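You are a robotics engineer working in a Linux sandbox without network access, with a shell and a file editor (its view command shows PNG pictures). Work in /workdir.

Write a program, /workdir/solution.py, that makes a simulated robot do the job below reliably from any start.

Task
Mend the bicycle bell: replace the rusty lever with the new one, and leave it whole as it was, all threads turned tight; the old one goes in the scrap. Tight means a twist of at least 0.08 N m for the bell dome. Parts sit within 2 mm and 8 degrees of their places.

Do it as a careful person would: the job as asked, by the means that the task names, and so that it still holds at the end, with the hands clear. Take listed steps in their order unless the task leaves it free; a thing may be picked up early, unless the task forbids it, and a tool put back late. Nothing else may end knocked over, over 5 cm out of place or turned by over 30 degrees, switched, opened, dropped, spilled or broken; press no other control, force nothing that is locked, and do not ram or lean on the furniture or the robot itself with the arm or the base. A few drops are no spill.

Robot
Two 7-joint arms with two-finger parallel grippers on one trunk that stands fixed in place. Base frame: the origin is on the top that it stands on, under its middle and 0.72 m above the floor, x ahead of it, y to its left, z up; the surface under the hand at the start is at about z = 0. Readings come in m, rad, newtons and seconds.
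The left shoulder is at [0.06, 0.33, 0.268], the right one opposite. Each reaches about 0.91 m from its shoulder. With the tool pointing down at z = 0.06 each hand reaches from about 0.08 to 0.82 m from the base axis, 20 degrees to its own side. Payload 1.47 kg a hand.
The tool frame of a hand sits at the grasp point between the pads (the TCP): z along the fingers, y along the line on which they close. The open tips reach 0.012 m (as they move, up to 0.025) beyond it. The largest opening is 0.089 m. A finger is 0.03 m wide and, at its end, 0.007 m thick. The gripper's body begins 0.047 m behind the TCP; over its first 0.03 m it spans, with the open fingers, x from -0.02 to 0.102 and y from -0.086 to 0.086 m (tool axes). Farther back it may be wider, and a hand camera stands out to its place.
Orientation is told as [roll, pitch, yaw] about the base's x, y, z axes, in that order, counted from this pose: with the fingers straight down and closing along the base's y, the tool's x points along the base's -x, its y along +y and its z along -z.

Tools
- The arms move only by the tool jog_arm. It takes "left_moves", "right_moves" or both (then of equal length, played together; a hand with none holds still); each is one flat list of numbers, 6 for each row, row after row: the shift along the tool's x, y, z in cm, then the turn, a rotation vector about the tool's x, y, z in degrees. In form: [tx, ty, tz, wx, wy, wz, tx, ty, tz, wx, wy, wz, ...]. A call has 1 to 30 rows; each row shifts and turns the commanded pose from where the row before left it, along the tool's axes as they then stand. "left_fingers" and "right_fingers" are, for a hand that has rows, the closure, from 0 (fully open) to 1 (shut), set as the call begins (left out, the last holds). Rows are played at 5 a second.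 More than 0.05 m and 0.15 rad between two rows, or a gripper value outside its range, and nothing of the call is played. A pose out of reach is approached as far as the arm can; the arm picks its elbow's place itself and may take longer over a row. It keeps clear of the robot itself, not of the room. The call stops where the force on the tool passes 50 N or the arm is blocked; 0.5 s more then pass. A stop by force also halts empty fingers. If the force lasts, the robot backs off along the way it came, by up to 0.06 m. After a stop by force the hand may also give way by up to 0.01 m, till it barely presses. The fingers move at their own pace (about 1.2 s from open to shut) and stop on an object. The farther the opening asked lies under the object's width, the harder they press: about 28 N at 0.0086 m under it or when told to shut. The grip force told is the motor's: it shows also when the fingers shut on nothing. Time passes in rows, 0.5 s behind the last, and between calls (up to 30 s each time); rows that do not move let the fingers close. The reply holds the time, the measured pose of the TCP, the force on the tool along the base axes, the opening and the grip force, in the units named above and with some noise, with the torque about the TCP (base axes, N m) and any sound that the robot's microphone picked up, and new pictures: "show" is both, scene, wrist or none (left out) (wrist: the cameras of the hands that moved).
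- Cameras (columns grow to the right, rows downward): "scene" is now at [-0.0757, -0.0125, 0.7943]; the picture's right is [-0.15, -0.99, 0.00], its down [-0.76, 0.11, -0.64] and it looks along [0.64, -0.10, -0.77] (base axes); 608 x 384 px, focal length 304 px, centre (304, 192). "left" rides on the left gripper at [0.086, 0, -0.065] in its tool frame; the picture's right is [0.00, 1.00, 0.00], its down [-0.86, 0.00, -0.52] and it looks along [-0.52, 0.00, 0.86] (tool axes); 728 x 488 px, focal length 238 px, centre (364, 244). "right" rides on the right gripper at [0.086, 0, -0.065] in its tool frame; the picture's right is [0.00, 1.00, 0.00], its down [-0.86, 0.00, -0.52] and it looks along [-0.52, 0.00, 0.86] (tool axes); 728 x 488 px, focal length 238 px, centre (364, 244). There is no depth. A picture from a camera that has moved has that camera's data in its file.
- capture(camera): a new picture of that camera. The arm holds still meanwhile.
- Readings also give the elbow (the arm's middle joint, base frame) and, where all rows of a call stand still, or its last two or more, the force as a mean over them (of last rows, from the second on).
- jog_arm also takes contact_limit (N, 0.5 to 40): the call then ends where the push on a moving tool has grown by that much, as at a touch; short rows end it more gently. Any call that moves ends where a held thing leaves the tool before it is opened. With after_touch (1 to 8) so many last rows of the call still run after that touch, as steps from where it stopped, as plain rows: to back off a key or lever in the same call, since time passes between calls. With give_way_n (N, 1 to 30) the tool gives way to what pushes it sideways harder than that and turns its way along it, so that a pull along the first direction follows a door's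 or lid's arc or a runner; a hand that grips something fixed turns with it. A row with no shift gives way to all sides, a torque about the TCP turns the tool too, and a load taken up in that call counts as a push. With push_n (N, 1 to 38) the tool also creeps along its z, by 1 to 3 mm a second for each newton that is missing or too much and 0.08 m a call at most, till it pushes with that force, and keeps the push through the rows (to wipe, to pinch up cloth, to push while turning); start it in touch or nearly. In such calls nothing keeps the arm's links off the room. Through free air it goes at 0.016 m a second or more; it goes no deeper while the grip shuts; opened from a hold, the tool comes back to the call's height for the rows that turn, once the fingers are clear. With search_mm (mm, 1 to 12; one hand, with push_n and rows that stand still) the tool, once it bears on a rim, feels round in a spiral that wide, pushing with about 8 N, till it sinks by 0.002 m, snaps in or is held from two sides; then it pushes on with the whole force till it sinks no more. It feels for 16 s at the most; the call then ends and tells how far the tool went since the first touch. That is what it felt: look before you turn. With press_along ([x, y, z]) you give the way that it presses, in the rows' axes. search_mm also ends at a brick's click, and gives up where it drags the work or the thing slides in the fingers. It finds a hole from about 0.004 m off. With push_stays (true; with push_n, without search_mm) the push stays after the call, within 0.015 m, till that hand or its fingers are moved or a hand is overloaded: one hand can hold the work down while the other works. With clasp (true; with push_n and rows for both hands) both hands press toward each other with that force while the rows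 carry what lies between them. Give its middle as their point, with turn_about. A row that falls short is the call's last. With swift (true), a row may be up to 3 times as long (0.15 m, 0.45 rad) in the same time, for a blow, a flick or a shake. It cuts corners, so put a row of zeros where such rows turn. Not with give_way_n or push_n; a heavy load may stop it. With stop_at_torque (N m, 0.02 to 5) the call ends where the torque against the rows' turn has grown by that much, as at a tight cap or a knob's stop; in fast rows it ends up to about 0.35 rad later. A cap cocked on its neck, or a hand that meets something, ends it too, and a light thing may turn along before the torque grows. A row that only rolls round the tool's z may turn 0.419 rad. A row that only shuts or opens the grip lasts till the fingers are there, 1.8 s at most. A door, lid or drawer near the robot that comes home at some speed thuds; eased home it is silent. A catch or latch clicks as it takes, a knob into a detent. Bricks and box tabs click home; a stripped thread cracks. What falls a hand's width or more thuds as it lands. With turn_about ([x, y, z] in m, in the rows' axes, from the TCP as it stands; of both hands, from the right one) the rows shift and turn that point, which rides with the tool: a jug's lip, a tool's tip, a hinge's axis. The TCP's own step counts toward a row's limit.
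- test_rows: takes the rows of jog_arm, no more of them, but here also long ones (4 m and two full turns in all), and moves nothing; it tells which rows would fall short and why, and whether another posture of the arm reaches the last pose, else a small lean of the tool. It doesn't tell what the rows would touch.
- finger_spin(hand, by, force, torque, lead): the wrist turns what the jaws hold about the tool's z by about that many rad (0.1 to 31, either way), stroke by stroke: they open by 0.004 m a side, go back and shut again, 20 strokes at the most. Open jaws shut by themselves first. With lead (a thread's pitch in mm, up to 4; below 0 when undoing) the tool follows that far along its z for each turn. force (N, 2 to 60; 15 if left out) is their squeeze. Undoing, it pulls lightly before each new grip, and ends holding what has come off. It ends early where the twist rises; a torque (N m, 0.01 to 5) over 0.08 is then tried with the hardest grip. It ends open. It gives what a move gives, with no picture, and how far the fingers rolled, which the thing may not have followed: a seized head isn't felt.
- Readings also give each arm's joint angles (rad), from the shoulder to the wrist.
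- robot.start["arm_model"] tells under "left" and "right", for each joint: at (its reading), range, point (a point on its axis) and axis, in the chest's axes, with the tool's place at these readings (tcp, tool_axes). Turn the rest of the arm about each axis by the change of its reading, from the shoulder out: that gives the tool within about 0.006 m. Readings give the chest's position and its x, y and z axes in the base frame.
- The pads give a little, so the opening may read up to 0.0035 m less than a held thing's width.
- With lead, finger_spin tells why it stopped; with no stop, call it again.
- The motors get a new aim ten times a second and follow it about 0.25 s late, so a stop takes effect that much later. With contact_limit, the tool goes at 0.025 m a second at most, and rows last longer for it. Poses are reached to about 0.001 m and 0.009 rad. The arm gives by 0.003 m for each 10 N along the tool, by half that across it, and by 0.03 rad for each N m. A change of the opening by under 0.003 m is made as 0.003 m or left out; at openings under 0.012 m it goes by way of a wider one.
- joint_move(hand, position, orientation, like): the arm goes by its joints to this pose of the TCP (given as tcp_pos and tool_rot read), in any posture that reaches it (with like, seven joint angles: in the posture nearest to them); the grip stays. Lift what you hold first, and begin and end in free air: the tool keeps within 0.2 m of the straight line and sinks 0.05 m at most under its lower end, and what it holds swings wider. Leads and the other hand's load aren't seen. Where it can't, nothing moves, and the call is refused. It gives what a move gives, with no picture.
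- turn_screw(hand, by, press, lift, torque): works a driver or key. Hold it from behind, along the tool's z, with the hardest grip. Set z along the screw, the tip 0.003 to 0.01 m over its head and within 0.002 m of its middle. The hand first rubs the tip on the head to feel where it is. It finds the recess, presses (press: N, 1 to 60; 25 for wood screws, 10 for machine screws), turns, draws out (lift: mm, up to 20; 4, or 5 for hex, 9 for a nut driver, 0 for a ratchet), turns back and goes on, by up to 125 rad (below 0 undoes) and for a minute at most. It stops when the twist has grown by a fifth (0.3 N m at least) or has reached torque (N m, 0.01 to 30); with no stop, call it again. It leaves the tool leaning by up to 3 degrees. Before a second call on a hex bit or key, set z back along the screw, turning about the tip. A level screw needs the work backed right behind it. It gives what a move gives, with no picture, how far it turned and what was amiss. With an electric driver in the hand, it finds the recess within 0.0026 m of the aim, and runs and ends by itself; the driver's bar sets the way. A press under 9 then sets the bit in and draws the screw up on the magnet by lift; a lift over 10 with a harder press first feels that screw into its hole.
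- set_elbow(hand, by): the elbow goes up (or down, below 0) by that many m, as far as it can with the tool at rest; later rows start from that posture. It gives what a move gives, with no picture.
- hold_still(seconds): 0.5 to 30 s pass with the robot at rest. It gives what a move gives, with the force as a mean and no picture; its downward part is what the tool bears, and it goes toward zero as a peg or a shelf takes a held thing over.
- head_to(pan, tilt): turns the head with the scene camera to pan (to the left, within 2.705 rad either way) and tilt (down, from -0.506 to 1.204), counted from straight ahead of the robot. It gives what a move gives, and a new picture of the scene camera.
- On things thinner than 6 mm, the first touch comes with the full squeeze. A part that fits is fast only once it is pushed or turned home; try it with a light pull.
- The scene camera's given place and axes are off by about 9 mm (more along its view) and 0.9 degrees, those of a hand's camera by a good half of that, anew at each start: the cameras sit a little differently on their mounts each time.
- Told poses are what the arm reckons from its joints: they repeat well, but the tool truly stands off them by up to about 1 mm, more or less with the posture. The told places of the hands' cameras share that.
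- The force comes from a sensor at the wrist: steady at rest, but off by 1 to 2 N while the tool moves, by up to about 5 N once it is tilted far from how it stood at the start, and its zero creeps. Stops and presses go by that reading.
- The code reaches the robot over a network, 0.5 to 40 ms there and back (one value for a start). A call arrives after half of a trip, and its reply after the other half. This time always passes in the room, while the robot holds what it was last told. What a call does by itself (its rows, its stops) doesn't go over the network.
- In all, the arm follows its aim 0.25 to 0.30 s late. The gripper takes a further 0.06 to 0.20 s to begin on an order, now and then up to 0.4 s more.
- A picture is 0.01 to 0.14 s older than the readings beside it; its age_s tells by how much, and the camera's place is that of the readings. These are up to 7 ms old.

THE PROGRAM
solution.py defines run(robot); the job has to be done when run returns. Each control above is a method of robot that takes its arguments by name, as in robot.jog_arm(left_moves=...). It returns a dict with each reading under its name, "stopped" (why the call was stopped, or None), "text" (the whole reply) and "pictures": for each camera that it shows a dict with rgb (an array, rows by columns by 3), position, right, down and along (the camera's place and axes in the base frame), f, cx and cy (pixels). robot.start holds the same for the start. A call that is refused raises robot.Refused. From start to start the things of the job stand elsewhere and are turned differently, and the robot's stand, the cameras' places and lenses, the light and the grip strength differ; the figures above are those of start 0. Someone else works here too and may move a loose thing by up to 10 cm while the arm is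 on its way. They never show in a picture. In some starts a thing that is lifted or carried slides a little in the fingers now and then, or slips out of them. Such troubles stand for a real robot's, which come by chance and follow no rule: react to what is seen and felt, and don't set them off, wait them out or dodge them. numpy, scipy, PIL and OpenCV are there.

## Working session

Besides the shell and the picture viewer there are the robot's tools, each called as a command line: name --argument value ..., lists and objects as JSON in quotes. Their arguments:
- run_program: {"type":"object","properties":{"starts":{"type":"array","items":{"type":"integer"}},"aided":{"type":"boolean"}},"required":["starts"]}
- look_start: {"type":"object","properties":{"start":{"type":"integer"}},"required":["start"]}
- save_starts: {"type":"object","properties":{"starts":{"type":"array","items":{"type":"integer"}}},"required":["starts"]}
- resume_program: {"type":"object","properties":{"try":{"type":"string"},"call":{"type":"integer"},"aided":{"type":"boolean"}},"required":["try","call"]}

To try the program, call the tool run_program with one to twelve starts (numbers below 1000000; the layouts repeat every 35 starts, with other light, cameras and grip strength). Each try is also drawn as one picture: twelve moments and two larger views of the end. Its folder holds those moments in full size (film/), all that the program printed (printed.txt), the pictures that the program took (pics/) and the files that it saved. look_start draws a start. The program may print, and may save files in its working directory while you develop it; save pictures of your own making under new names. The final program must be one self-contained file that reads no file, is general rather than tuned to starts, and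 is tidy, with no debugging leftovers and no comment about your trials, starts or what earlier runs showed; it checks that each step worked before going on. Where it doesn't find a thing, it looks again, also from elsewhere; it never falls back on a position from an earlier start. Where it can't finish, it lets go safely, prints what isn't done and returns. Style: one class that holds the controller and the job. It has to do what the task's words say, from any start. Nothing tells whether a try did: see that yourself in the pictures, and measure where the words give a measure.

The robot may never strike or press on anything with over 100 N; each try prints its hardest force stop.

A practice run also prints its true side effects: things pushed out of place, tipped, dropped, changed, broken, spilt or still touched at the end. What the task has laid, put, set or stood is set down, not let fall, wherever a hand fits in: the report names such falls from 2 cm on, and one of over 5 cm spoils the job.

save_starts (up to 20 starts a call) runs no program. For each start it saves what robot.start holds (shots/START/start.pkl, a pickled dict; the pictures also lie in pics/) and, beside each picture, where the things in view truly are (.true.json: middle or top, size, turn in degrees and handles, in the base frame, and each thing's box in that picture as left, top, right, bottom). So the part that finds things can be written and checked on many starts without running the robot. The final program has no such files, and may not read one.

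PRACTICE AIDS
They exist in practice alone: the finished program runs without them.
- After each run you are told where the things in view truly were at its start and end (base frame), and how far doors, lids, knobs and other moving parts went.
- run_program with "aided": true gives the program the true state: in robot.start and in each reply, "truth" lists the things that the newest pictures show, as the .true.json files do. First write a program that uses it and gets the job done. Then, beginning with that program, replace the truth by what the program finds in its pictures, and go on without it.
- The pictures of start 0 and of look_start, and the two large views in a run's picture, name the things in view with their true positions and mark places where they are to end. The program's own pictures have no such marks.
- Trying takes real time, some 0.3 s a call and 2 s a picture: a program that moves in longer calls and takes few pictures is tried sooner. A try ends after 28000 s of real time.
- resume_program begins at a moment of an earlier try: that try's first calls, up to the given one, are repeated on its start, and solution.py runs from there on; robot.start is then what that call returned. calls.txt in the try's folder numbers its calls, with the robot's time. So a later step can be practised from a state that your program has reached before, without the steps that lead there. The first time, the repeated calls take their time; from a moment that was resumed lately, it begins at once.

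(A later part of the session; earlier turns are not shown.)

```bash
cd /workdir && cat src/d_job.py | head -420
```

```text
# ---------------------------------------------------------------- the robot at work

class BellMender:
    """The controller and the job. A step that does not work raises RuntimeError."""

    def __init__(self, robot):
        self.robot = robot
        self.state = robot.start
        self.hand = self.main_hand = "right"
        chest = pose(self.state["chest position"], np.array(self.state["chest axes"]).T)
        self.model = self.state["arm_model"]
        self.shoulders = {hand: apply(chest, self.model[hand]["point"][1]) for hand in HANDS}
        self.mounts = {}
        self.places = {}
        self.seats = {}
        self.seated = set()
        self.load = self.held = self.grip = None
        self.bare = np.zeros(CELLS.shape[:2], bool)
        self.level = 0.0
        self.undone = 0.0
        self.dome_touch = 0.0

    # ------------------------------------------------------------ readings

    def tool(self):
        rotation = Rotation.from_euler("xyz", self.state[f"{self.hand}_tool_rot"]).as_matrix()
        return pose(self.state[f"{self.hand}_tcp_pos"], rotation) @ DOWN

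    def width(self):
        return self.state[f"{self.hand}_grip_width"]

    def twist(self):
        return self.state[f"{self.hand}_ft_torque"][2]

    def polar(self, tool):
        return to_polar(self.shoulders[self.hand], tool)

    def look(self):
        """A new picture of the working hand's camera."""
        picture = self.robot.capture(camera=self.hand)["pictures"][self.hand]
        fingers = [solid("black", corners) for corners in finger_corners(self.width(), slack=1.0)]
        return view_of(picture, self.mounts.get(self.hand, np.eye(4)), [(fingers, self.tool())])

    def bodies(self, without=None):
        return [(SHAPES[name], place) for name, place in self.places.items() if name not in (without, "leaflet")]

    # ------------------------------------------------------------ moving

    def rows(self, poses):
        """The steps that lead from where the tool is through the poses."""
        return [difference(a, b) for a, b in zip([self.tool(), *poses], poses)]

    def moves(self, rows):
        return {f"{self.hand}_moves": (np.array(rows) * np.repeat([100, 1 / DEG], 3)).ravel().tolist()}

    def jog(self, rows, opening=None, **options):
        """Plays rows of steps. Tells whether the robot stopped on the way."""
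        if opening is not None:
            options[f"{self.hand}_fingers"] = float(np.clip(1 - opening / WIDEST, 0, 1))
        for first in range(0, len(rows), 30):
            self.state = self.robot.jog_arm(**self.moves(rows[first:first + 30]), **options)
            if self.state["stopped"]:
                break
        if self.load and self.width() < self.grip.width / 2:
            raise RuntimeError(f"the {self.load} slipped out of the fingers")
        return bool(self.state["stopped"])

    def stay(self, rows=1, **options):
        return self.jog(np.zeros((rows, 6)), **options)

    def slide(self, target, step=0.02, **options):
        return self.jog(self.rows(line(self.tool(), target, step)), **options)

    def rise(self, height, step=0.02, **options):
        return self.slide(shift(z=height) @ self.tool(), step, **options)

    def spin(self, angle, step=22.5 * DEG, **options):
        """Sets the fingers, then turns the upright tool about its axis, anticlockwise seen from above."""
        count = int(np.ceil(abs(angle) / step - 0.05))
        return self.jog([np.zeros(6)] + [np.eye(6)[5] * -angle / max(count, 1)] * count, **options)

    def follow(self, path, opening=None):
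        if self.jog(self.rows(path), opening) or np.linalg.norm(self.tool()[:3, 3] - path[-1][:3, 3]) > 0.01:
            raise RuntimeError("the hand did not get to where it was sent")

    def touch_down(self, target, early=4 * MM, late=3 * MM):
        """Goes straight down to a pose, the last of the way by feel. Tells how far over it the tool met something."""
        if not self.slide(shift(z=early) @ target, 5 * MM, contact_limit=4):
            self.slide(shift(z=-late) @ target, 1 * MM, contact_limit=2)
        return self.tool()[2, 3] - target[2, 3]

    def clear(self, poses, opening, without=None):
        """Whether the arm reaches all the poses while it, the hand and its load keep off the known things."""
        arms = [arm_points(self.shoulders[self.hand], tool) for tool in poses]
        if any(arm is None for arm in arms):
            return False
        points = hand_points(opening)
        if self.load:
            points = np.concatenate([points, apply(self.held, corners_of(SHAPES[self.load]))])
        points, arms = np.concatenate([apply(tool, points) for tool in poses]), np.concatenate(arms)
        for name, place in self.places.items():
            margin = 15 * MM if name == "leaflet" else 3 * MM
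            solids = SHAPES[name] + POST * (name == "stand")
            if name != without and (gap(points, solids, place, margin) < margin or gap(arms, solids, place, 0.07) < 0.07):
                return False
        return True

    def route(self, target, opening=None, then=None, without=None):
        """A free way to a pose (up, round the shoulder, and down), or None.

        then is a pose to which the tool must be able to go on in a straight line; the thing named by
        without does not count as in the way there.
        """
        opening = self.width() if opening is None else opening
        start, end = self.polar(self.tool()), self.polar(target)
        onward = [] if then is None else line(target, then, 0.02)
        if not (15 * DEG < end[3] < 345 * DEG and self.clear([target], opening)
                and self.clear([target, *onward], opening, without)):
            return None
        lowest = max(start[2], end[2])
        for height in [lowest, *np.arange(lowest + 0.03, HIGH + 0.05, 0.04)]:
            first, last = (np.r_[place[:2], height, place[3:]] for place in (start, end))
            change = np.abs(last - first)
            shifts = np.hypot(change[0], change[1] * max(start[0], end[0])) / 0.03
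            turns = (abs(last[1] + last[3] - first[1] - first[3]) + np.hypot(*change[4:])) / 0.13
            across = [from_polar(self.shoulders[self.hand], *place)
                      for place in np.linspace(first, last, int(max(shifts, turns)) + 2)]
            onto = across[1:] + line(across[-1], target, 0.03)
            if self.clear(onto, opening):
                path = line(self.tool(), across[0], 0.03) + onto
                probe = path[::len(path) // 24 + 1] + [target, *onward[-1:]]
                verdict = self.robot.test_rows(**self.moves(self.rows(probe)))["text"]
                return path if "every row is in reach" in verdict else None
        return None

    def go(self, target, opening=None):
        """Travels to a pose, if there is a way."""
        path = self.route(target, opening)
        if path:
            self.follow(path, opening)
        return bool(path)

    def swing(self, radius, azimuth, twist):
        """Goes by the joints, high over everything, to a posture with the elbow up."""
        self.rise(max(HIGH + 0.03 - self.tool()[2, 3], 0), 0.03)
        target = from_polar(self.shoulders[self.hand], radius, azimuth, HIGH + 0.03, twist)
        sign = np.sign(self.model[self.hand]["axis"][0][2])
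        self.state = self.robot.joint_move(
            hand=self.hand, position=target[:3, 3].tolist(), orientation=[0.0, 0.0, float(wrap(azimuth + twist))],
            like=[float(sign * azimuth), -0.4, 0.0, 1.9, 0.0, 1.5, float(sign * (np.pi - twist))])

    def stand_aside(self, hand):
        self.hand = hand
        self.swing(0.38, np.sign(self.shoulders[hand][1]) * 65 * DEG, np.pi)

    def use(self, hand):
        """Takes the other arm out of the way and brings this one over the bell."""
        self.stand_aside(HANDS[hand == "left"])
        self.hand = hand
        radius, azimuth = self.polar(self.places["stand"])[:2]
        self.swing(np.clip(radius, 0.25, 0.52), azimuth, 45 * DEG)

    # ------------------------------------------------------------ finding things

    def look_round(self, place, height, twists=(45, 135, 225, 315)):
        """Pictures from over a place, with the hand turned all ways."""
        radius, azimuth = self.polar(place)[:2]
        radius = np.clip(radius, 0.21, 0.68 if height < 0.2 else 0.52)
        if self.polar(self.tool())[3] > np.pi:
            twists = twists[::-1]
        for twist in twists:
            if self.go(from_polar(self.shoulders[self.hand], radius, azimuth, self.level + height, twist * DEG), WIDEST):
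                yield self.look()

    def look_with_head(self):
        """Pictures of the whole table, with both arms out of the way."""
        for hand in HANDS:
            self.stand_aside(hand)
        for pan in (0.0, -0.8, 0.8):
            self.state = self.robot.head_to(pan=pan, tilt=0.95)
            yield view_of(self.state["pictures"]["scene"])

    def spot_bell(self, views):
        """The score and the pose of what looks most like the bell on its stand."""
        stances = [shift(z=self.level) @ at(yaw=yaw) for yaw in range(0, 360, 10)]
        found = [pair for view in views for pair in sightings(view, SHAPES["bell"], stances, [], np.zeros(2), 1.0)]
        return max(found, key=lambda pair: pair[0], default=(0.0, None))

    def find_bell(self):
        """Finds the bell and brings the nearer hand over it. Returns that hand's pictures of all around."""
        score, place = self.spot_bell(view_of(picture) for picture in self.robot.start["pictures"].values())
        for _ in range(3):
            if score < 0.3:
                score, place = self.spot_bell(self.look_with_head())
            if place is None:
                continue
            self.places["stand"] = place
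            self.main_hand = min(HANDS, key=lambda hand: distance(pose(self.shoulders[hand]), place))
            self.use(self.main_hand)
            views = list(self.look_round(place, HIGH))
            score, place = self.spot_bell(views)
            if score < 0.45:
                score = 0.0
            elif distance(place, self.places["stand"]) < 0.06:
                self.places["stand"] = place
                return views
        raise RuntimeError("the bell was not found")

    def calibrate(self, views, spread):
        """Fits the stand's pose and the mount of the hand's camera to pictures of the bell from several sides."""
        shape = SHAPES["bell" if "dome" in self.seated else "stand"]
        others = [(SHAPES[name], self.places[name]) for name in self.seated - {"dome"}]
        place, share, self.mounts[self.hand] = fit(views, shape, self.places["stand"], spread, others,
                                                   self.mounts.get(self.hand, np.eye(4)), (10, 6, 3, 2, 2))
        if share < 0.35:
            raise RuntimeError("the stand does not look as it should")
        return place

    def set_stand(self, place):
        self.places["stand"], self.level = place, place[2, 3]
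        self.seats = {name: place @ part.seat for name, part in PARTS.items()}
        self.places.update({name: self.seats[name] for name in self.seated})

    def feel_dome(self):
        """The height of the dome's top, by a touch of the shut fingers."""
        for grip in fitting_grips("dome"):
            top = self.seats["dome"] @ shift(z=DOME_TOP - PARTS["dome"].seat[2, 3] + tip_reach(0))
            target = top @ pose(rotation=grip.tool[:3, :3])
            if self.go(shift(z=0.02) @ target, 0.0):
                self.stay(2)
                height = self.touch_down(target, 6 * MM, 6 * MM)
                touched = self.state["stopped"]
                self.rise(0.02)
                if touched and abs(height) < 6 * MM:
                    return self.level + DOME_TOP + height
        raise RuntimeError("the dome was not felt where it was seen")

    def survey(self):
        """Measures the bell, and finds the free table, the leaflet, the tray and the new lever."""
        views = self.find_bell()
        self.seated = set(PARTS) - {"new lever"}
        self.set_stand(self.places["stand"])
        self.set_stand(self.calibrate(views, (10, 10, 1, 0, 0, 6)))
        cells = np.dstack([CELLS, np.full(CELLS.shape[:2], self.level)])
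        self.bare = np.any([shows(view, "table", cells) for view in views], 0)
        leaflet = find_leaflet(views, self.bare, self.level)
        if leaflet is not None:
            self.places["leaflet"] = leaflet
        close = list(self.look_round(self.places["stand"], 0.145))
        self.set_stand(self.calibrate(views + close, (3, 3, 1, 0, 0, 2)))
        self.set_stand(shift(z=self.feel_dome() - self.level - DOME_TOP) @ self.places["stand"])
        self.set_stand(self.calibrate(views + close, (3, 3, 0, 0, 0, 2)))
        self.dome_touch = self.level + DOME_TOP
        for name in ("tray", "new lever"):
            if not self.locate(name, views + close):
                self.search(name)

    def locate(self, name, views):
        """Looks for a loose thing in some pictures and notes its place. Tells whether it was found."""
        solids, others, last = SHAPES[name], self.bodies(name), self.places.get(name)
        period = PARTS[name].period if name in PARTS else 180 * DEG
        spread = (6, 6, 0, 0, 0, 10 if period else 0)
        yaws = np.arange(0, 360, 10 if period else 360)
        stances = [shift(z=self.level) @ turn(z=0 if last is None else yaw_of(last)) @ at(yaw=yaw) for yaw in yaws]
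        best, place = 0.0, None
        if last is not None:
            place, best, _ = fit(views[-1:], solids, last, spread, others)
        if best < 0.7:
            found = [(score, guess, view) for view in views
                     for score, guess in sightings(view, solids, stances, others, self.places["stand"][:2, 3], 0.6)]
            for score, guess, view in sorted(found, key=lambda item: -item[0])[:3]:
                guess, share, _ = fit([view], solids, guess, spread, others)
                if score > 0.3 and share > best:
                    best, place = share, guess
        if best < 0.5:
            return False
        if period and last is not None:
            turned = yaw_of(place) - yaw_of(last)
            place = place @ turn(z=wrap(turned, period) - turned)
        self.places[name] = place
        return True

    def search(self, name):
        """Looks for a thing from over its last place, from over the bell and from all round that."""
        stand = self.places["stand"]
        stations = [(self.places.get(name, stand), 0.16), (stand, HIGH)]
        stations += [(stand @ at(yaw=yaw) @ shift(0.2), HIGH) for yaw in (270, 180, 90, 0)]
        for place, height in stations:
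            if any(self.locate(name, [view]) for view in self.look_round(place, height)):
                return
        raise RuntimeError(f"the {name} was not found")

    def measure_load(self, view):
        """Finds how the load sits in the fingers. Tells whether it was seen there."""
        place, share, _ = fit([view], SHAPES[self.load], self.tool() @ self.held, (3, 0.5, 1, 0.5, 1, 2),
                              self.bodies(), reaches=(8, 4, 2, 2))
        if share > 0.4:
            self.held = inverse(self.tool()) @ place
        return share > 0.4

    # ------------------------------------------------------------ taking and putting down

    def close_on(self, name, grip, target):
        """Goes down over a part and grips it."""
        blocked = self.slide(target, 5 * MM, contact_limit=4, opening=grip.opening)
        if blocked and self.tool()[2, 3] > target[2, 3] + 1.5 * MM:
            raise RuntimeError(f"the fingers met something on their way to the {name}")
        self.stay(opening=max(grip.width - 10 * MM, 0))
        if abs(self.width() - grip.width) > 3 * MM:
            raise RuntimeError(f"the fingers did not close on the {name}")

    def take_up(self, name, grip):
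        """Notes the gripped part as the load, centred between the fingers."""
        self.load, self.grip = name, grip
        self.held = inverse(self.tool()) @ self.places.pop(name)
        self.held[1, 3] = inverse(grip.tool)[1, 3]
        self.seated.discard(name)

    def let_go(self):
        """Opens the fingers, notes where the load stays, and draws the hand back."""
        name, self.load = self.load, None
        self.places[name] = self.tool() @ self.held
        self.stay(opening=self.grip.opening)
        self.rise(0.01, 5 * MM)
        self.rise(HOVER - 0.01)

    def fits_bell(self, name, tool):
        """Whether the main hand can work at a part's seat with this grip."""
        shoulder, target = self.shoulders[self.main_hand], self.seats[name] @ tool
        spare = 20 * DEG + STROKE * (name == "dome")
        return arm_points(shoulder, target) is not None and spare < to_polar(shoulder, target)[3] < 2 * np.pi - spare

    def good_grips(self, name):
        return [grip for grip in fitting_grips(name) if self.fits_bell(name, grip.tool)]

    def hover_over(self, name, grips):
        """Goes over a loose part with the first of the grips that has a way to it; None if none has."""
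        for grip in grips:
            target = self.places[name] @ grip.tool
            path = self.route(shift(z=HOVER) @ target, grip.opening, target, name)
            if path:
                self.follow(path, grip.opening)
                return grip
        return None

    def pick(self, name, grips):
        """Picks a loose part off the table. Tells False if none of the grips gets at it."""
        for _ in range(5):
            grip = self.hover_over(name, grips)
            if grip is None:
                return False
            before = self.places[name]
            if not self.locate(name, [self.look()]):
                self.search(name)
                continue
            change = difference(before, self.places[name])
            if np.linalg.norm(change[:3]) < 0.01 and abs(change[5]) < 10 * DEG:
                target = self.places[name] @ grip.tool
                self.slide(shift(z=0.03) @ target)
                self.close_on(name, grip, target)
                self.take_up(name, grip)
                self.rise(HOVER)
                return True
        raise RuntimeError(f"the {name} was not where it had been seen")

    def free_spots(self):
        """Places on the bare table with room around them, the handiest first."""
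        room = cv2.distanceTransform(self.bare.astype(np.uint8), cv2.DIST_L2, 5) * CELL
        spots = CELLS[room > 0.06]
        for name, place in self.places.items():
            spots = spots[np.linalg.norm(spots - place[:2, 3], axis=1) > (0.14 if name == "tray" else 0.085)]
        cost = np.linalg.norm(spots - self.places["stand"][:2, 3], axis=1)
        for hand in {self.hand, self.main_hand}:
            radius = np.linalg.norm(spots - self.shoulders[hand][:2], axis=1)
            cost += 3 * np.abs(radius - np.clip(radius, 0.28, 0.62))
        return [shift(*spot, self.level) for spot in spots[np.argsort(cost)]]

    def lay_down(self):
        """Sets the load down on a free spot, turned so that the main hand can fit it into the bell from there."""
        name, shoulder = self.load, self.shoulders[self.main_hand]
        yaw, good = yaw_of(self.tool() @ self.held), self.good_grips(name)[0].tool
        for spot, turned in product(self.free_spots()[:200:5], (0, 45, -45, 90, -90, 135, -135, 180)):
            place = spot @ turn(z=yaw + turned * DEG)
            if not 40 * DEG < to_polar(shoulder, place @ good)[3] < 320 * DEG:
                continue
            target = place @ inverse(self.held)
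            path = self.route(shift(z=HOVER) @ target, then=target)
            if not path:
                continue
            self.follow(path)
            self.measure_load(self.look())
            target = place @ inverse(self.held)
            self.slide(shift(z=0.03) @ target)
            height = self.touch_down(target, 5 * MM, 6 * MM)
            if height < 5 * MM:
                self.let_go()
                self.places[name] = place
                return
            self.rise(HOVER)
            self.bare[np.linalg.norm(CELLS - spot[:2, 3], axis=-1) < 0.03] = False
            return self.lay_down()
        raise RuntimeError(f"there is no free spot for the {name}")

    def fetch(self, name):
        """Brings a part from an awkward place to a handy one, with the other arm if need be."""
        if not self.pick(name, other_grips(name)):
            self.use(HANDS[self.main_hand == "left"])
            if self.hand not in self.mounts:
                self.calibrate(list(self.look_round(self.places["stand"], HIGH)), (0.5, 0.5, 0.5, 0, 0, 0))
            if not self.pick(name, other_grips(name)):
                raise RuntimeError(f"neither hand gets at the {name}")
        self.lay_down()
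        if self.hand != self.main_hand:
            self.use(self.main_hand)

    def take(self, name):
        """Gets a part into the main hand, out of the bell or off the table."""
        if name not in self.seated:
```

```bash
cd /workdir && cat src/d_job.py | tail -n +421; cat dev/debug.py; cat build.sh; cat dev/lg.sh
```

```text
            if not self.pick(name, self.good_grips(name)):
                self.fetch(name)
                if not self.pick(name, self.good_grips(name)):
                    raise RuntimeError(f"the hand does not get at the {name}")
            return
        grip = self.good_grips(name)[0]
        self.reach_seat(name, grip)
        target = self.places[name] @ grip.tool
        self.close_on(name, grip, target)
        if name == "dome":
            self.unscrew(grip)
        self.take_up(name, grip)
        if self.rise(LIFT, 5 * MM, contact_limit=10):
            raise RuntimeError(f"the {name} does not come off")

    def reach_seat(self, name, grip):
        """Brings the open fingers over a part in the bell, and measures how that is turned."""
        if not self.go(shift(z=HOVER) @ self.places[name] @ grip.tool, grip.opening):
            raise RuntimeError(f"the hand does not get at the {name}")
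        if PARTS[name].period:
            place, share, _ = fit([self.look()], SHAPES[name], self.places[name], (0.5, 0.5, 0, 0, 0, 8), self.bodies(name))
            if share < 0.3:
                raise RuntimeError(f"the {name} is not seen in the bell")
            self.places[name] = self.seats[name] @ turn(z=difference(self.seats[name], place)[5])
        self.slide(shift(z=0.03) @ self.places[name] @ grip.tool)

    # ------------------------------------------------------------ the thread

    def wind_back(self, grip, angle):
        """Lets go of the dome and turns the hand to the start of a stroke."""
        start = self.seats["dome"] @ turn(z=angle) @ grip.tool
        self.spin(wrap(yaw_of(start) - yaw_of(self.tool())), opening=grip.opening)
        if np.linalg.norm(difference(self.tool(), start)[:3]) > 0.7 * MM:
            self.slide(start)

    def stroke(self, grip, angle, step=22.5 * DEG, **options):
        """Grips the dome and turns it. Tells whether the robot stopped on the way."""
        before = yaw_of(self.tool())
        stopped = self.spin(angle, step, opening=grip.width - 10 * MM, **options)
        if abs(self.width() - grip.width) > 3 * MM:
            raise RuntimeError("the fingers do not hold the dome")
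        self.undone += wrap(yaw_of(self.tool()) - before)
        return stopped

    def unscrew(self, grip):
        """Turns the dome stroke by stroke till a light pull lifts it."""
        for _ in range(40):
            self.wind_back(grip, -STROKE)
            self.stroke(grip, 2 * STROKE)
            if not self.rise(4 * MM, 1.1 * MM, contact_limit=2.5):
                self.places["dome"] = self.tool() @ inverse(grip.tool) @ turn(z=self.undone - STROKE)
                return
        raise RuntimeError("the dome does not come off")

    def screw_on(self, grip):
        """Turns the dome down its thread, more slowly near the end, till it is tight."""
        for count in range(40):
            self.wind_back(grip, STROKE)
            step = 22.5 * DEG if count and self.undone > 6 * STROKE else 7.5 * DEG
            press = {} if count else {"push_n": 3}
            if self.stroke(grip, -2 * STROKE, step, stop_at_torque=0.07, **press) and self.tighten(grip):
                return
        raise RuntimeError("the dome does not get tight")

    def tighten(self, grip):
        """Turns the dome on in small steps till the twist is well over what is asked. Tells whether it got there."""
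        self.wind_back(grip, STROKE)
        rest = self.twist()
        for _ in range(25):
            self.stroke(grip, -3 * DEG, 3 * DEG)
            if self.twist() - rest > TIGHT:
                return True
        return False

    # ------------------------------------------------------------ the job

    def slip_on(self, name):
        """Lowers the load over its pin till it sits. Tells whether it does."""
        target = self.seats[name] @ inverse(self.held)
        down = (inverse(target)[:3, :3] @ [0, 0, -1]).tolist()
        self.slide(shift(z=PARTS[name].pin + 5 * MM) @ target, 5 * MM)
        self.slide(shift(z=-1 * MM) @ target, 1 * MM, contact_limit=1.5)
        for feel in (False, False, True, False):
            height = self.tool()[2, 3] - target[2, 3]
            if feel:
                self.stay(5, push_n=5, search_mm=3, press_along=down)
            else:
                self.stay(8 + int(max(height, 0) / 1.3 / MM), push_n=4, give_way_n=1, press_along=down)
            if self.tool()[2, 3] - target[2, 3] < (4 if name == "dome" else 1.3) * MM:
                return True
        return False

    def install(self, name):
        self.take(name)
        self.measure_load(self.look())
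        if not self.go(shift(z=LIFT) @ self.seats[name] @ inverse(self.held)):
            raise RuntimeError(f"the hand does not get the {name} to the bell")
        self.measure_load(self.look())
        if not self.slip_on(name):
            raise RuntimeError(f"the {name} does not go onto its pin")
        if name == "dome":
            self.load, self.places[name] = None, self.seats[name]
            self.screw_on(self.grip)
            self.load = name
        self.let_go()
        self.places[name] = self.seats[name]
        self.seated.add(name)

    def straighten(self, name):
        """Checks how a part in the bell is turned, and turns it to its place if it is off."""
        grip = self.good_grips(name)[0]
        for _ in range(3):
            self.reach_seat(name, grip)
            if abs(difference(self.seats[name], self.places[name])[5]) < 3 * DEG:
                self.rise(0.03)
                return
            self.close_on(name, grip, self.places[name] @ grip.tool)
            self.take_up(name, grip)
            self.jog(self.rows(line(self.tool(), self.seats[name] @ inverse(self.held), 1 * MM, 0.03)))
            self.let_go()
            self.places[name] = self.seats[name]
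            self.seated.add(name)
        raise RuntimeError(f"the {name} does not stay straight")

    def set_aside(self, name):
        self.take(name)
        self.lay_down()

    def tray_poses(self):
        """Tool poses that rest the load on the tray's floor, the most upright first."""
        centre = corners_of(SHAPES[self.load]).mean(0)
        points = np.concatenate([apply(self.held, corners_of(SHAPES[self.load])), hand_points(self.grip.opening)])
        radius, azimuth = self.polar(self.places["tray"])[:2]
        twist = self.polar(self.tool())[3]
        for lean, turned in product((0, 15, 25, 35, 45, 55), (0, 45, -45, 90, -90, 135, -135, 180)):
            tool = from_polar(self.shoulders[self.hand], radius, azimuth, 0, twist + turned * DEG, 0, -lean * DEG)
            offset = self.places["tray"][:2, 3] - apply(tool @ self.held, centre)[:2]
            yield shift(*offset, self.level + 4 * MM - apply(tool, points)[:, 2].min()) @ tool

    def scrap(self, name):
        self.take(name)
        for _ in range(4):
            ways = ((target, self.route(shift(z=HOVER) @ target, then=shift(z=6 * MM) @ target))
                    for target in self.tray_poses())
            target, path = next((way for way in ways if way[1]), (None, None))
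            if not path:
                raise RuntimeError("the hand does not reach the tray")
            self.follow(path)
            before = self.places["tray"]
            if not self.locate("tray", [self.look()]):
                self.search("tray")
            elif distance(before, self.places["tray"]) < 0.015:
                self.touch_down(pose(self.places["tray"][:3, 3] - before[:3, 3]) @ target, 6 * MM, 4 * MM)
                self.rise(2 * MM)
                self.let_go()
                self.look()
                return
        raise RuntimeError("the tray was not where it had been seen")

    def mend(self):
        self.survey()
        for name in ("dome", "striker", "gear"):
            self.set_aside(name)
        self.scrap("rusty lever")
        for name in ("new lever", "gear", "striker"):
            self.install(name)
        for name in ("new lever", "striker"):
            self.straighten(name)
        self.install("dome")
        self.feel_dome()
        self.rise(0.15)


def run(robot):
    BellMender(robot).mend()


# ======== dev only
import pickle, time, traceback, functools
LOG = open('log.txt', 'w', buffering=1)
G = SimpleNamespace(truth={}, n=0, calls=0, depth=0, me=None, t=0)
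def log(*a): print('%4d %6.1f' % (G.calls, G.t), ' ' * G.depth, *a, file=LOG)
def P(m):
    if m is None: return 'None'
    r = Rotation.from_matrix(m[:3, :3]); tilt = np.degrees(np.arccos(np.clip(abs(m[2, 2]), -1, 1)))
    return '(%.1f %.1f %.1f y%.1f t%.1f)' % (*(m[:3, 3] * 1000), np.degrees(yaw_of(m if m[2, 2] > 0 else m @ DOWN)), tilt)
def N(v): return '[' + ' '.join('%.1f' % x for x in np.array(v) * np.repeat([1000, 1 / DEG], 3)) + ']'
TN = {'dome': 'bell dome', 'gear': 'double gear', 'tray': 'scrap', 'stand': 'bell dome'}
def TR(name):
    t = G.truth.get(TN.get(name, name))
    return '' if t is None else 'TRUE %s y%s t%s' % (t.get('centre'), t['yaw'], t.get('tilt'))
class Spy:
    def __init__(s, r): s.r = r; s.start = r.start; s.Refused = r.Refused; s.note(r.start)
    def note(s, o):
        for t in (o.get('truth') or []) if not isinstance(o.get('truth'), dict) else o['truth'].get('things', []): s.one(t)
    def one(s, t):
        n = t['name']
        if n == 'leaflet' and t['yaw'] == 180 or 'centre' not in t: return
        o = G.truth.get(n); G.truth[n] = t; m = G.me
        if o and m and n != TN.get(m.load, m.load):
            d = np.linalg.norm(np.subtract(o['centre'], t['centre'])); a = abs(wrap(o['yaw'] - t['yaw'], 360))
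            if (d > .0025 or a > 2.5 or abs(o['tilt'] - t['tilt']) > 3) and not (n == 'bell dome' and d < .004): log('  MOVED', n, o['centre'], o['yaw'], o['tilt'], '->', t['centre'], t['yaw'], t['tilt'])
    def __getattr__(s, k):
        def f(**a):
            G.calls += 1
            try: o = getattr(s.r, k)(**a)
            except s.r.Refused as e: log('REFUSED', k, e); raise
            s.note(o); G.t = o.get('time', G.t); h = G.me.hand
            if k == 'test_rows':
                if 'every row is in reach' not in o['text']: log('  ~', o['text'][:200].replace('\n', ' '))
            elif k not in ('capture', 'head_to'):
                extra = [x.replace('the force on the tool', 'F') for x in o['text'].split('\n') if not x.startswith(('left', 'right', 'time', 'chest', 'head'))]
                n = len(a.get(h + '_moves', [])) // 6
                log('  .', h[0], k[:5], n, {x: (round(y, 2) if isinstance(y, float) else y) for x, y in a.items() if not x.endswith('moves') and x not in ('press_along', 'like', 'position', 'orientation', 'hand')} or '',
                    P(pose(o[h + '_tcp_pos'], Rotation.from_euler('xyz', o[h + '_tool_rot']).as_matrix())), 'F', np.round(o[h + '_ft_force'], 1), 'Tz', o[h + '_ft_torque'][2], 'w%.1f' % (o[h + '_grip_width'] * 1000), 'q3 %.2f' % o[h + '_joint angles'][2], (' '.join(extra))[:230], TR(G.me.load) if G.me.load else '')
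            return o
        return f
_fit = fit
def fit(views, solids, place, spread, others=(), mount=None, *a, **k):
    o = _fit(views, solids, place, spread, others, mount, *a, **k)
    name = [n for n, s in SHAPES.items() if s is solids] or ['?']
    log('  fit', name[0], 'v%d' % getattr(views[-1], 'n', -1), 'share %.2f' % o[1], P(o[0]), 'moved', N(difference(place, o[0])), '' if mount is None else 'mount ' + N(difference(np.eye(4), o[2])), TR(name[0]))
    return o
_look = BellMender.look
def look(self):
    v = _look(self); v.n = G.n; G.n += 1
    cv2.imwrite('v%03d.jpg' % v.n, v.rgb[..., ::-1].astype("uint8"), [cv2.IMWRITE_JPEG_QUALITY, 97, cv2.IMWRITE_JPEG_SAMPLING_FACTOR, cv2.IMWRITE_JPEG_SAMPLING_FACTOR_444])
    pickle.dump(dict(told=v.told, camera=v.camera, focal=v.focal, centre=v.centre, tool=self.tool(), width=self.width(), places=dict(self.places), load=self.load, held=self.held, truth=dict(G.truth), level=self.level, hand=self.hand, seated=set(self.seated)), open('v%03d.pkl' % v.n, 'wb'))
    log('  look v%d' % v.n); return v
BellMender.look = look
def traced(name):
    f = getattr(BellMender, name)
    @functools.wraps(f)
    def g(self, *a, **k):
        log(name.upper(), *[x for x in a if isinstance(x, (str, float, int))]); G.depth += 1
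        try:
            o = f(self, *a, **k)
            if isinstance(o, (bool, float, np.bool_, np.floating)): log('->', name, o)
            if name == 'survey':
                for n, p in self.places.items(): log('place', n, P(p), TR(n))
            if name == 'measure_load': log('held vs grip', N(difference(inverse(self.grip.tool), self.held)))
            return o
        except RuntimeError as e: log('RAISE', name, e); raise
        finally: G.depth -= 1
    setattr(BellMender, name, g)
for _n in 'survey find_bell use feel_dome locate search measure_load close_on let_go pick lay_down fetch take reach_seat unscrew screw_on tighten slip_on install straighten set_aside scrap recover right_up look_with_head'.split():
    if hasattr(BellMender, _n): traced(_n)
_init = BellMender.__init__
def init(self, robot): G.me = self; _init(self, robot)
BellMender.__init__ = init
_run = run
def run(robot):
    t0 = time.time()
    try: _run(Spy(robot))
    except Exception as e: log('CRASH', traceback.format_exc()); print('CRASH', repr(e))
    log('END real %.0f s cpu %.0f' % (time.time() - t0, time.process_time()))
#!/bin/sh
cd /workdir; cat src/a_geometry.py src/b_vision.py src/c_robot.py src/d_job.py > solution.py
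[ "$1" = dev ] && cat dev/debug.py >> solution.py
[ -n "$2" ] && cat "$2" >> solution.py
python3 -m pyflakes solution.py 2>/dev/null; python3 -c "import ast;ast.parse(open('solution.py').read())"; wc -l solution.py
#!/bin/sh
# lg.sh RUN FROM TO : condensed log
awk -v a=$2 -v b=$3 '$1>=a && $1<=b' /workdir/runs/$1*/log.txt | sed -E "s/right joints allow[^]]*\]//; s/  */ /g; s/(right|left)_fingers/f/; s/contact_limit/cl/; s/ jog_a//; s/'//g; s/stopped in row/STOP/; s/\((right|left) hand\)//" | cut -c1-${4:-170}
```

```bash
cd /workdir && ls runs | tail -30; nproc; free -g; grep -n "new lever" runs/018_start1/log.txt | cut -c1-230 | head -50; cat dev/dims.py | head -60
```

```text
003_start0
004_start13
005_start0
006_start0
007_start0
008_start0
009_start0
010_start0
011_start0
012_start0
013_start9
014_start0
015_start0
016_start0
017_start0
018_start1
018_start2
018_start27
018_start9
2
               total        used        free      shared  buff/cache   available
Mem:               3           0           3           0           0           3
Swap:              0           0           0
39:  34   48.3   LOCATE new lever
40:  34   48.3      fit new lever v0 share 0.98 (218.5 -216.7 -0.4 y95.5 t0.0) moved [-2.0 0.8 0.0 0.0 0.0 -4.5]  TRUE [0.214, -0.209, 0.007] y-155.0 t0
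41:  34   48.3      fit new lever v4 share 0.88 (218.7 -217.1 -0.4 y95.6 t0.0) moved [-1.2 1.1 0.0 0.0 0.0 -4.4]  TRUE [0.214, -0.209, 0.007] y-155.0 t0
42:  34   48.3      fit new lever v5 share 0.76 (217.6 -217.3 -0.4 y94.3 t0.0) moved [0.5 -1.1 0.0 0.0 0.0 4.3]  TRUE [0.214, -0.209, 0.007] y-155.0 t0
51:  34   48.3   place new lever (218.5 -216.7 -0.4 y95.5 t0.0) TRUE [0.214, -0.209, 0.007] y-155.0 t0
196: 139  202.2  INSTALL new lever
197: 139  202.2   TAKE new lever
198: 139  202.2    PICK new lever
200: 139  202.2    FETCH new lever
201: 139  202.2     PICK new lever
204: 142  206.9      LOCATE new lever
205: 142  206.9         fit new lever v15 share 0.88 (220.9 -215.9 -0.4 y95.3 t0.0) moved [0.5 -2.5 0.0 0.0 0.0 -0.3]  TRUE [0.214, -0.209, 0.007] y-155.0 t0
208: 143  208.0      CLOSE_ON new lever
217: 149  213.9         fit new lever v16 share 0.79 (289.6 -160.5 60.3 y93.4 t0.3) moved [-1.4 0.8 1.2 0.0 -0.3 -1.9]  TRUE [0.283, -0.152, 0.067] y-155.0 t0
227: 155  221.4    PICK new lever
230: 158  223.3     LOCATE new lever
231: 158  223.3        fit new lever v17 share 0.89 (290.2 -158.2 -0.4 y95.3 t0.0) moved [1.8 -0.3 0.0 0.0 0.0 0.1]  TRUE [0.283, -0.151, 0.007] y-154.0 t0
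234: 159  224.3     CLOSE_ON new lever
241: 163  228.8      fit new lever v18 share 0.68 (290.7 -158.8 61.6 y93.6 t0.4) moved [-1.3 0.2 1.4 -0.0 -0.4 -1.7]  TRUE [0.283, -0.15, 0.068] y-155.0 t0
247: 166  232.4      fit new lever v19 share 0.83 (262.4 -291.9 100.6 y159.7 t0.1) moved [-0.9 -0.8 0.2 0.1 -0.1 -0.4]  TRUE [0.25, -0.296, 0.106] y-88.0 t0
250: 166  232.4   SLIP_ON new lever
258: 172  255.1   RAISE install the new lever does not go onto its pin
273:RuntimeError: the new lever does not go onto its pin
import sys; sys.path.insert(0,'/workdir/dev')
from core import *
import pickle
D=dict(px0=-68,px1=68,pw=34,pz=6,b0=-57,b1=-43,b2=48,b3=62,bw=15,bz=60,barz=45,barr=11,barx=-72,gr=14,g0=66,g1=140,dr=28,dz0=64,dz=66,tw=10.3,tl=38.5,ta=-111,
 R=29,dome0=71.3,s1=11,r2=27.5,s2=16.5,r3=22,s3=21.5,r4=12,s4=24.8,s5=25.7,
 lp=19,gx=15.3,gy=-3,hub=4.8,hubz=6,hole=2.2,aw=3,az=3,p0=17,p1=35,pwid=3.5,ph=14,sa=140,sl=20,sw0=2.5,sw1=4.3,
 sbar=22,sbw=5,sz0=12.5,sz1=15.5,boss=5.5,bossz=16,wx=16.5,wr=5.5,wz0=15.5,wz1=17,pin=4.5,
 G=10.4,gz0=4,gz1=8,gh=4.5,ghz=12,la=-111)
def stand(d):
    return [Solid('red',box((d['px0'],d['px1']),(-d['pw'],d['pw']),(0,d['pz']))),
      Solid('red',box((d['b0'],d['b1']),(-d['bw'],d['bw']),(3,d['bz']))),Solid('red',box((d['b2'],d['b3']),(-d['bw'],d['bw']),(3,d['bz']))),
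      Solid('steel',rod(d['barr'],d['barx'],70,d['barz'])),Solid('black',rod(d['gr'],d['g0'],d['g1'],d['barz'])),
      Solid('steel',disc(d['dr'],d['dz0'],d['dz'])),Solid('steel',box((20,d['tl']),(-d['tw'],d['tw']),(d['dz0'],d['dz'])),d['ta']*DEG)]
def dome(d): return [Solid('gold',lathe([(d['R'],0),(d['R'],d['s1']),(d['r2'],d['s2']),(d['r3'],d['s3']),(d['r4'],d['s4']),(2,d['s5'])]))]
def lever(d,a,b,hole=True):
    return [Solid(a,disc(d['hub'],0,d['hubz'])),Solid(a,box((0,d['p0']+2),(-d['aw'],d['aw']),(0,d['az']))),
      Solid(a,box((0,),(-d['sw0'],d['sw0']),(0,d['az']))+box((d['sl'],),(-d['sw1'],d['sw1']),(0,d['az'])),d['sa']*DEG),
      Solid(b,box((d['p0'],d['p1']),(-d['pwid'],d['pwid']),(0,d['ph']))),Solid('black' if hole else 'steel',disc(d['hole'],d['hubz'],d['hubz']+.05))]
def striker(d):
    return [Solid('black',box((-d['sbar'],d['sbar']),(-d['sbw'],d['sbw']),(d['sz0'],d['sz1']))),Solid('black',disc(d['boss'],d['sz0'],d['bossz'])),Solid('black',disc(d['pin'],0,d['sz0']))]+[Solid('ochre',disc(d['wr'],d['wz0'],d['wz1'],s*d['wx'])) for s in(-1,1)]
def gear(d,hole=True): return [Solid('cream',disc(d['G'],d['gz0'],d['gz1'])),Solid('cream',disc(d['gh'],0,d['ghz'])),Solid('black' if hole else 'steel',disc(d['hole'],d['ghz'],d['ghz']+.05))]
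def fingers(w):
    h=w/2/MM; t=np.interp(w,[0,.02,.04,.058,.07,.089],[25,25.7,24.6,21.9,19.1,12.6])
    return [Solid('black',box((-17,17),(s*(h-1),s*(h+13)),(t-60,t+1))) for s in(-1,1)]+[Solid('black',box((-22,22),(s*(h+3),s*(h+45)),(t-110,t-40))) for s in(-1,1)]
def loadv(f,h='right'):
    k=pickle.load(open(f'/workdir/runs/{f}.pkl','rb')); v=View(k['pic']); l=k['last']
    v.tool=pose(l[h+'_tcp_pos'],Rotation.from_euler('xyz',l[h+'_tool_rot']).as_matrix()@np.diag([-1.,1,-1]))
    v.covers=[(fingers(l[h+'_grip_width']),v.tool)]; v.name=f; return v
def draw(v,bodies,s=3,box_=None,pad=12):
    im=cv2.resize(v.rgb[...,::-1].astype('uint8'),None,fx=s,fy=s,interpolation=cv2.INTER_CUBIC); A=[]
    for i,(so,T) in enumerate(bodies):
        p,n,a,b=v.outline(so,T,bodies[:i]+bodies[i+1:]); uv=(v.project(apply(T,p))+.5)*s-.5; A.append(uv)
        for x,y in uv: cv2.circle(im,(int(round(x)),int(round(y))),1 if s>2 else 0,(255,0,255),-1)
    if box_ is None:
        A=np.concatenate(A); c=(A.min(0)+A.max(0))/2; box_=np.r_[A.min(0)-pad,A.max(0)+pad]
    x0,y0,x1,y1=np.maximum(np.array(box_),0).astype(int); return im[y0:y1,x0:x1]
def tile(L,cols,w,h,out):
    o=[]
    for i in L:
        k=min(w/i.shape[1],h/i.shape[0]); i=cv2.resize(i,None,fx=k,fy=k,interpolation=cv2.INTER_AREA)[:h,:w]; o.append(cv2.copyMakeBorder(i,0,h-i.shape[0],0,w-i.shape[1],0))
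    while len(o)%cols: o.append(o[0]*0)
    cv2.imwrite(out,np.vstack([np.hstack(o[k:k+cols]) for k in range(0,len(o),cols)]))
if __name__=='__main__':
    D.update(mx=4.06,my=2.35,mz=-1.61,rx=.458,ry=.089,rz=.382,X=550,Y=-70,A=0,LX=384.6,LY=-176.7,LA=1,SX=470,SY=-280,SA=0,GX=411,GY=-280,DX=549,DY=-200)
    groups={'dome':['003_start0/bell0','003_start0/bell1','003_start0/lev0','006_start0/pre','005_start0/side0','005_start0/side1','007_start0/pre'],
      'in':[f'008_start0/in{i}' for i in range(6)],'g':[f'009_start0/g{i}' for i in range(5)],'e':[f'009_start0/e{i}' for i in range(5)],
      'lev':['003_start0/lev1','003_start0/lev2','003_start0/lev3','003_start0/lev4','005_start0/lside0','005_start0/lside1'],
      'ts':[f'009_start0/ts{i}' for i in range(3)],'tg':[f'009_start0/tg{i}' for i in range(3)]}
    V={g:[loadv(f) for f in fs] for g,fs in groups.items()}
    def mount(d): return shift(d['mx']*MM,d['my']*MM,d['mz']*MM)@turn(d['rx']*DEG,d['ry']*DEG,d['rz']*DEG)
    def at(x,y,z,a=0): return shift(x*MM,y*MM,z*MM)@turn(z=a*DEG)
    def scenes(d):
        B=at(d['X'],d['Y'],0,d['A']); S=(stand(d),B); L=(lever(d,'rust','rust',False),B@turn(z=d['ta']*DEG)@at(d['lp'],0,d['dz'],d['la']-d['ta']))
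        G=(gear(d,False),B@at(d['gx'],d['gy'],d['dz'])); K=(striker(d),B@at(0,0,d['dz']))
        return {'dome':[S,L,(dome(d),B@at(0,0,d['dome0']))],'in':[S,L,G,K],'g':[S,L,G],'e':[S],'lev':[(lever(d,'steel','blue'),at(d['LX'],d['LY'],0,d['LA']))],'ts':[(striker(d),at(d['SX'],d['SY'],0,d['SA']))],'tg':[(gear(d),at(d['GX'],d['GY'],0))]}
    keys=[k for k in D if k not in('dz','dome0','r2','r3','r4','ph')]; D0=dict(D)
    for it,reach in enumerate((8,6,4,3,2,2,2)):
        sc=scenes(D); M=[]
        for g,vs in V.items():
            for v in vs:
```

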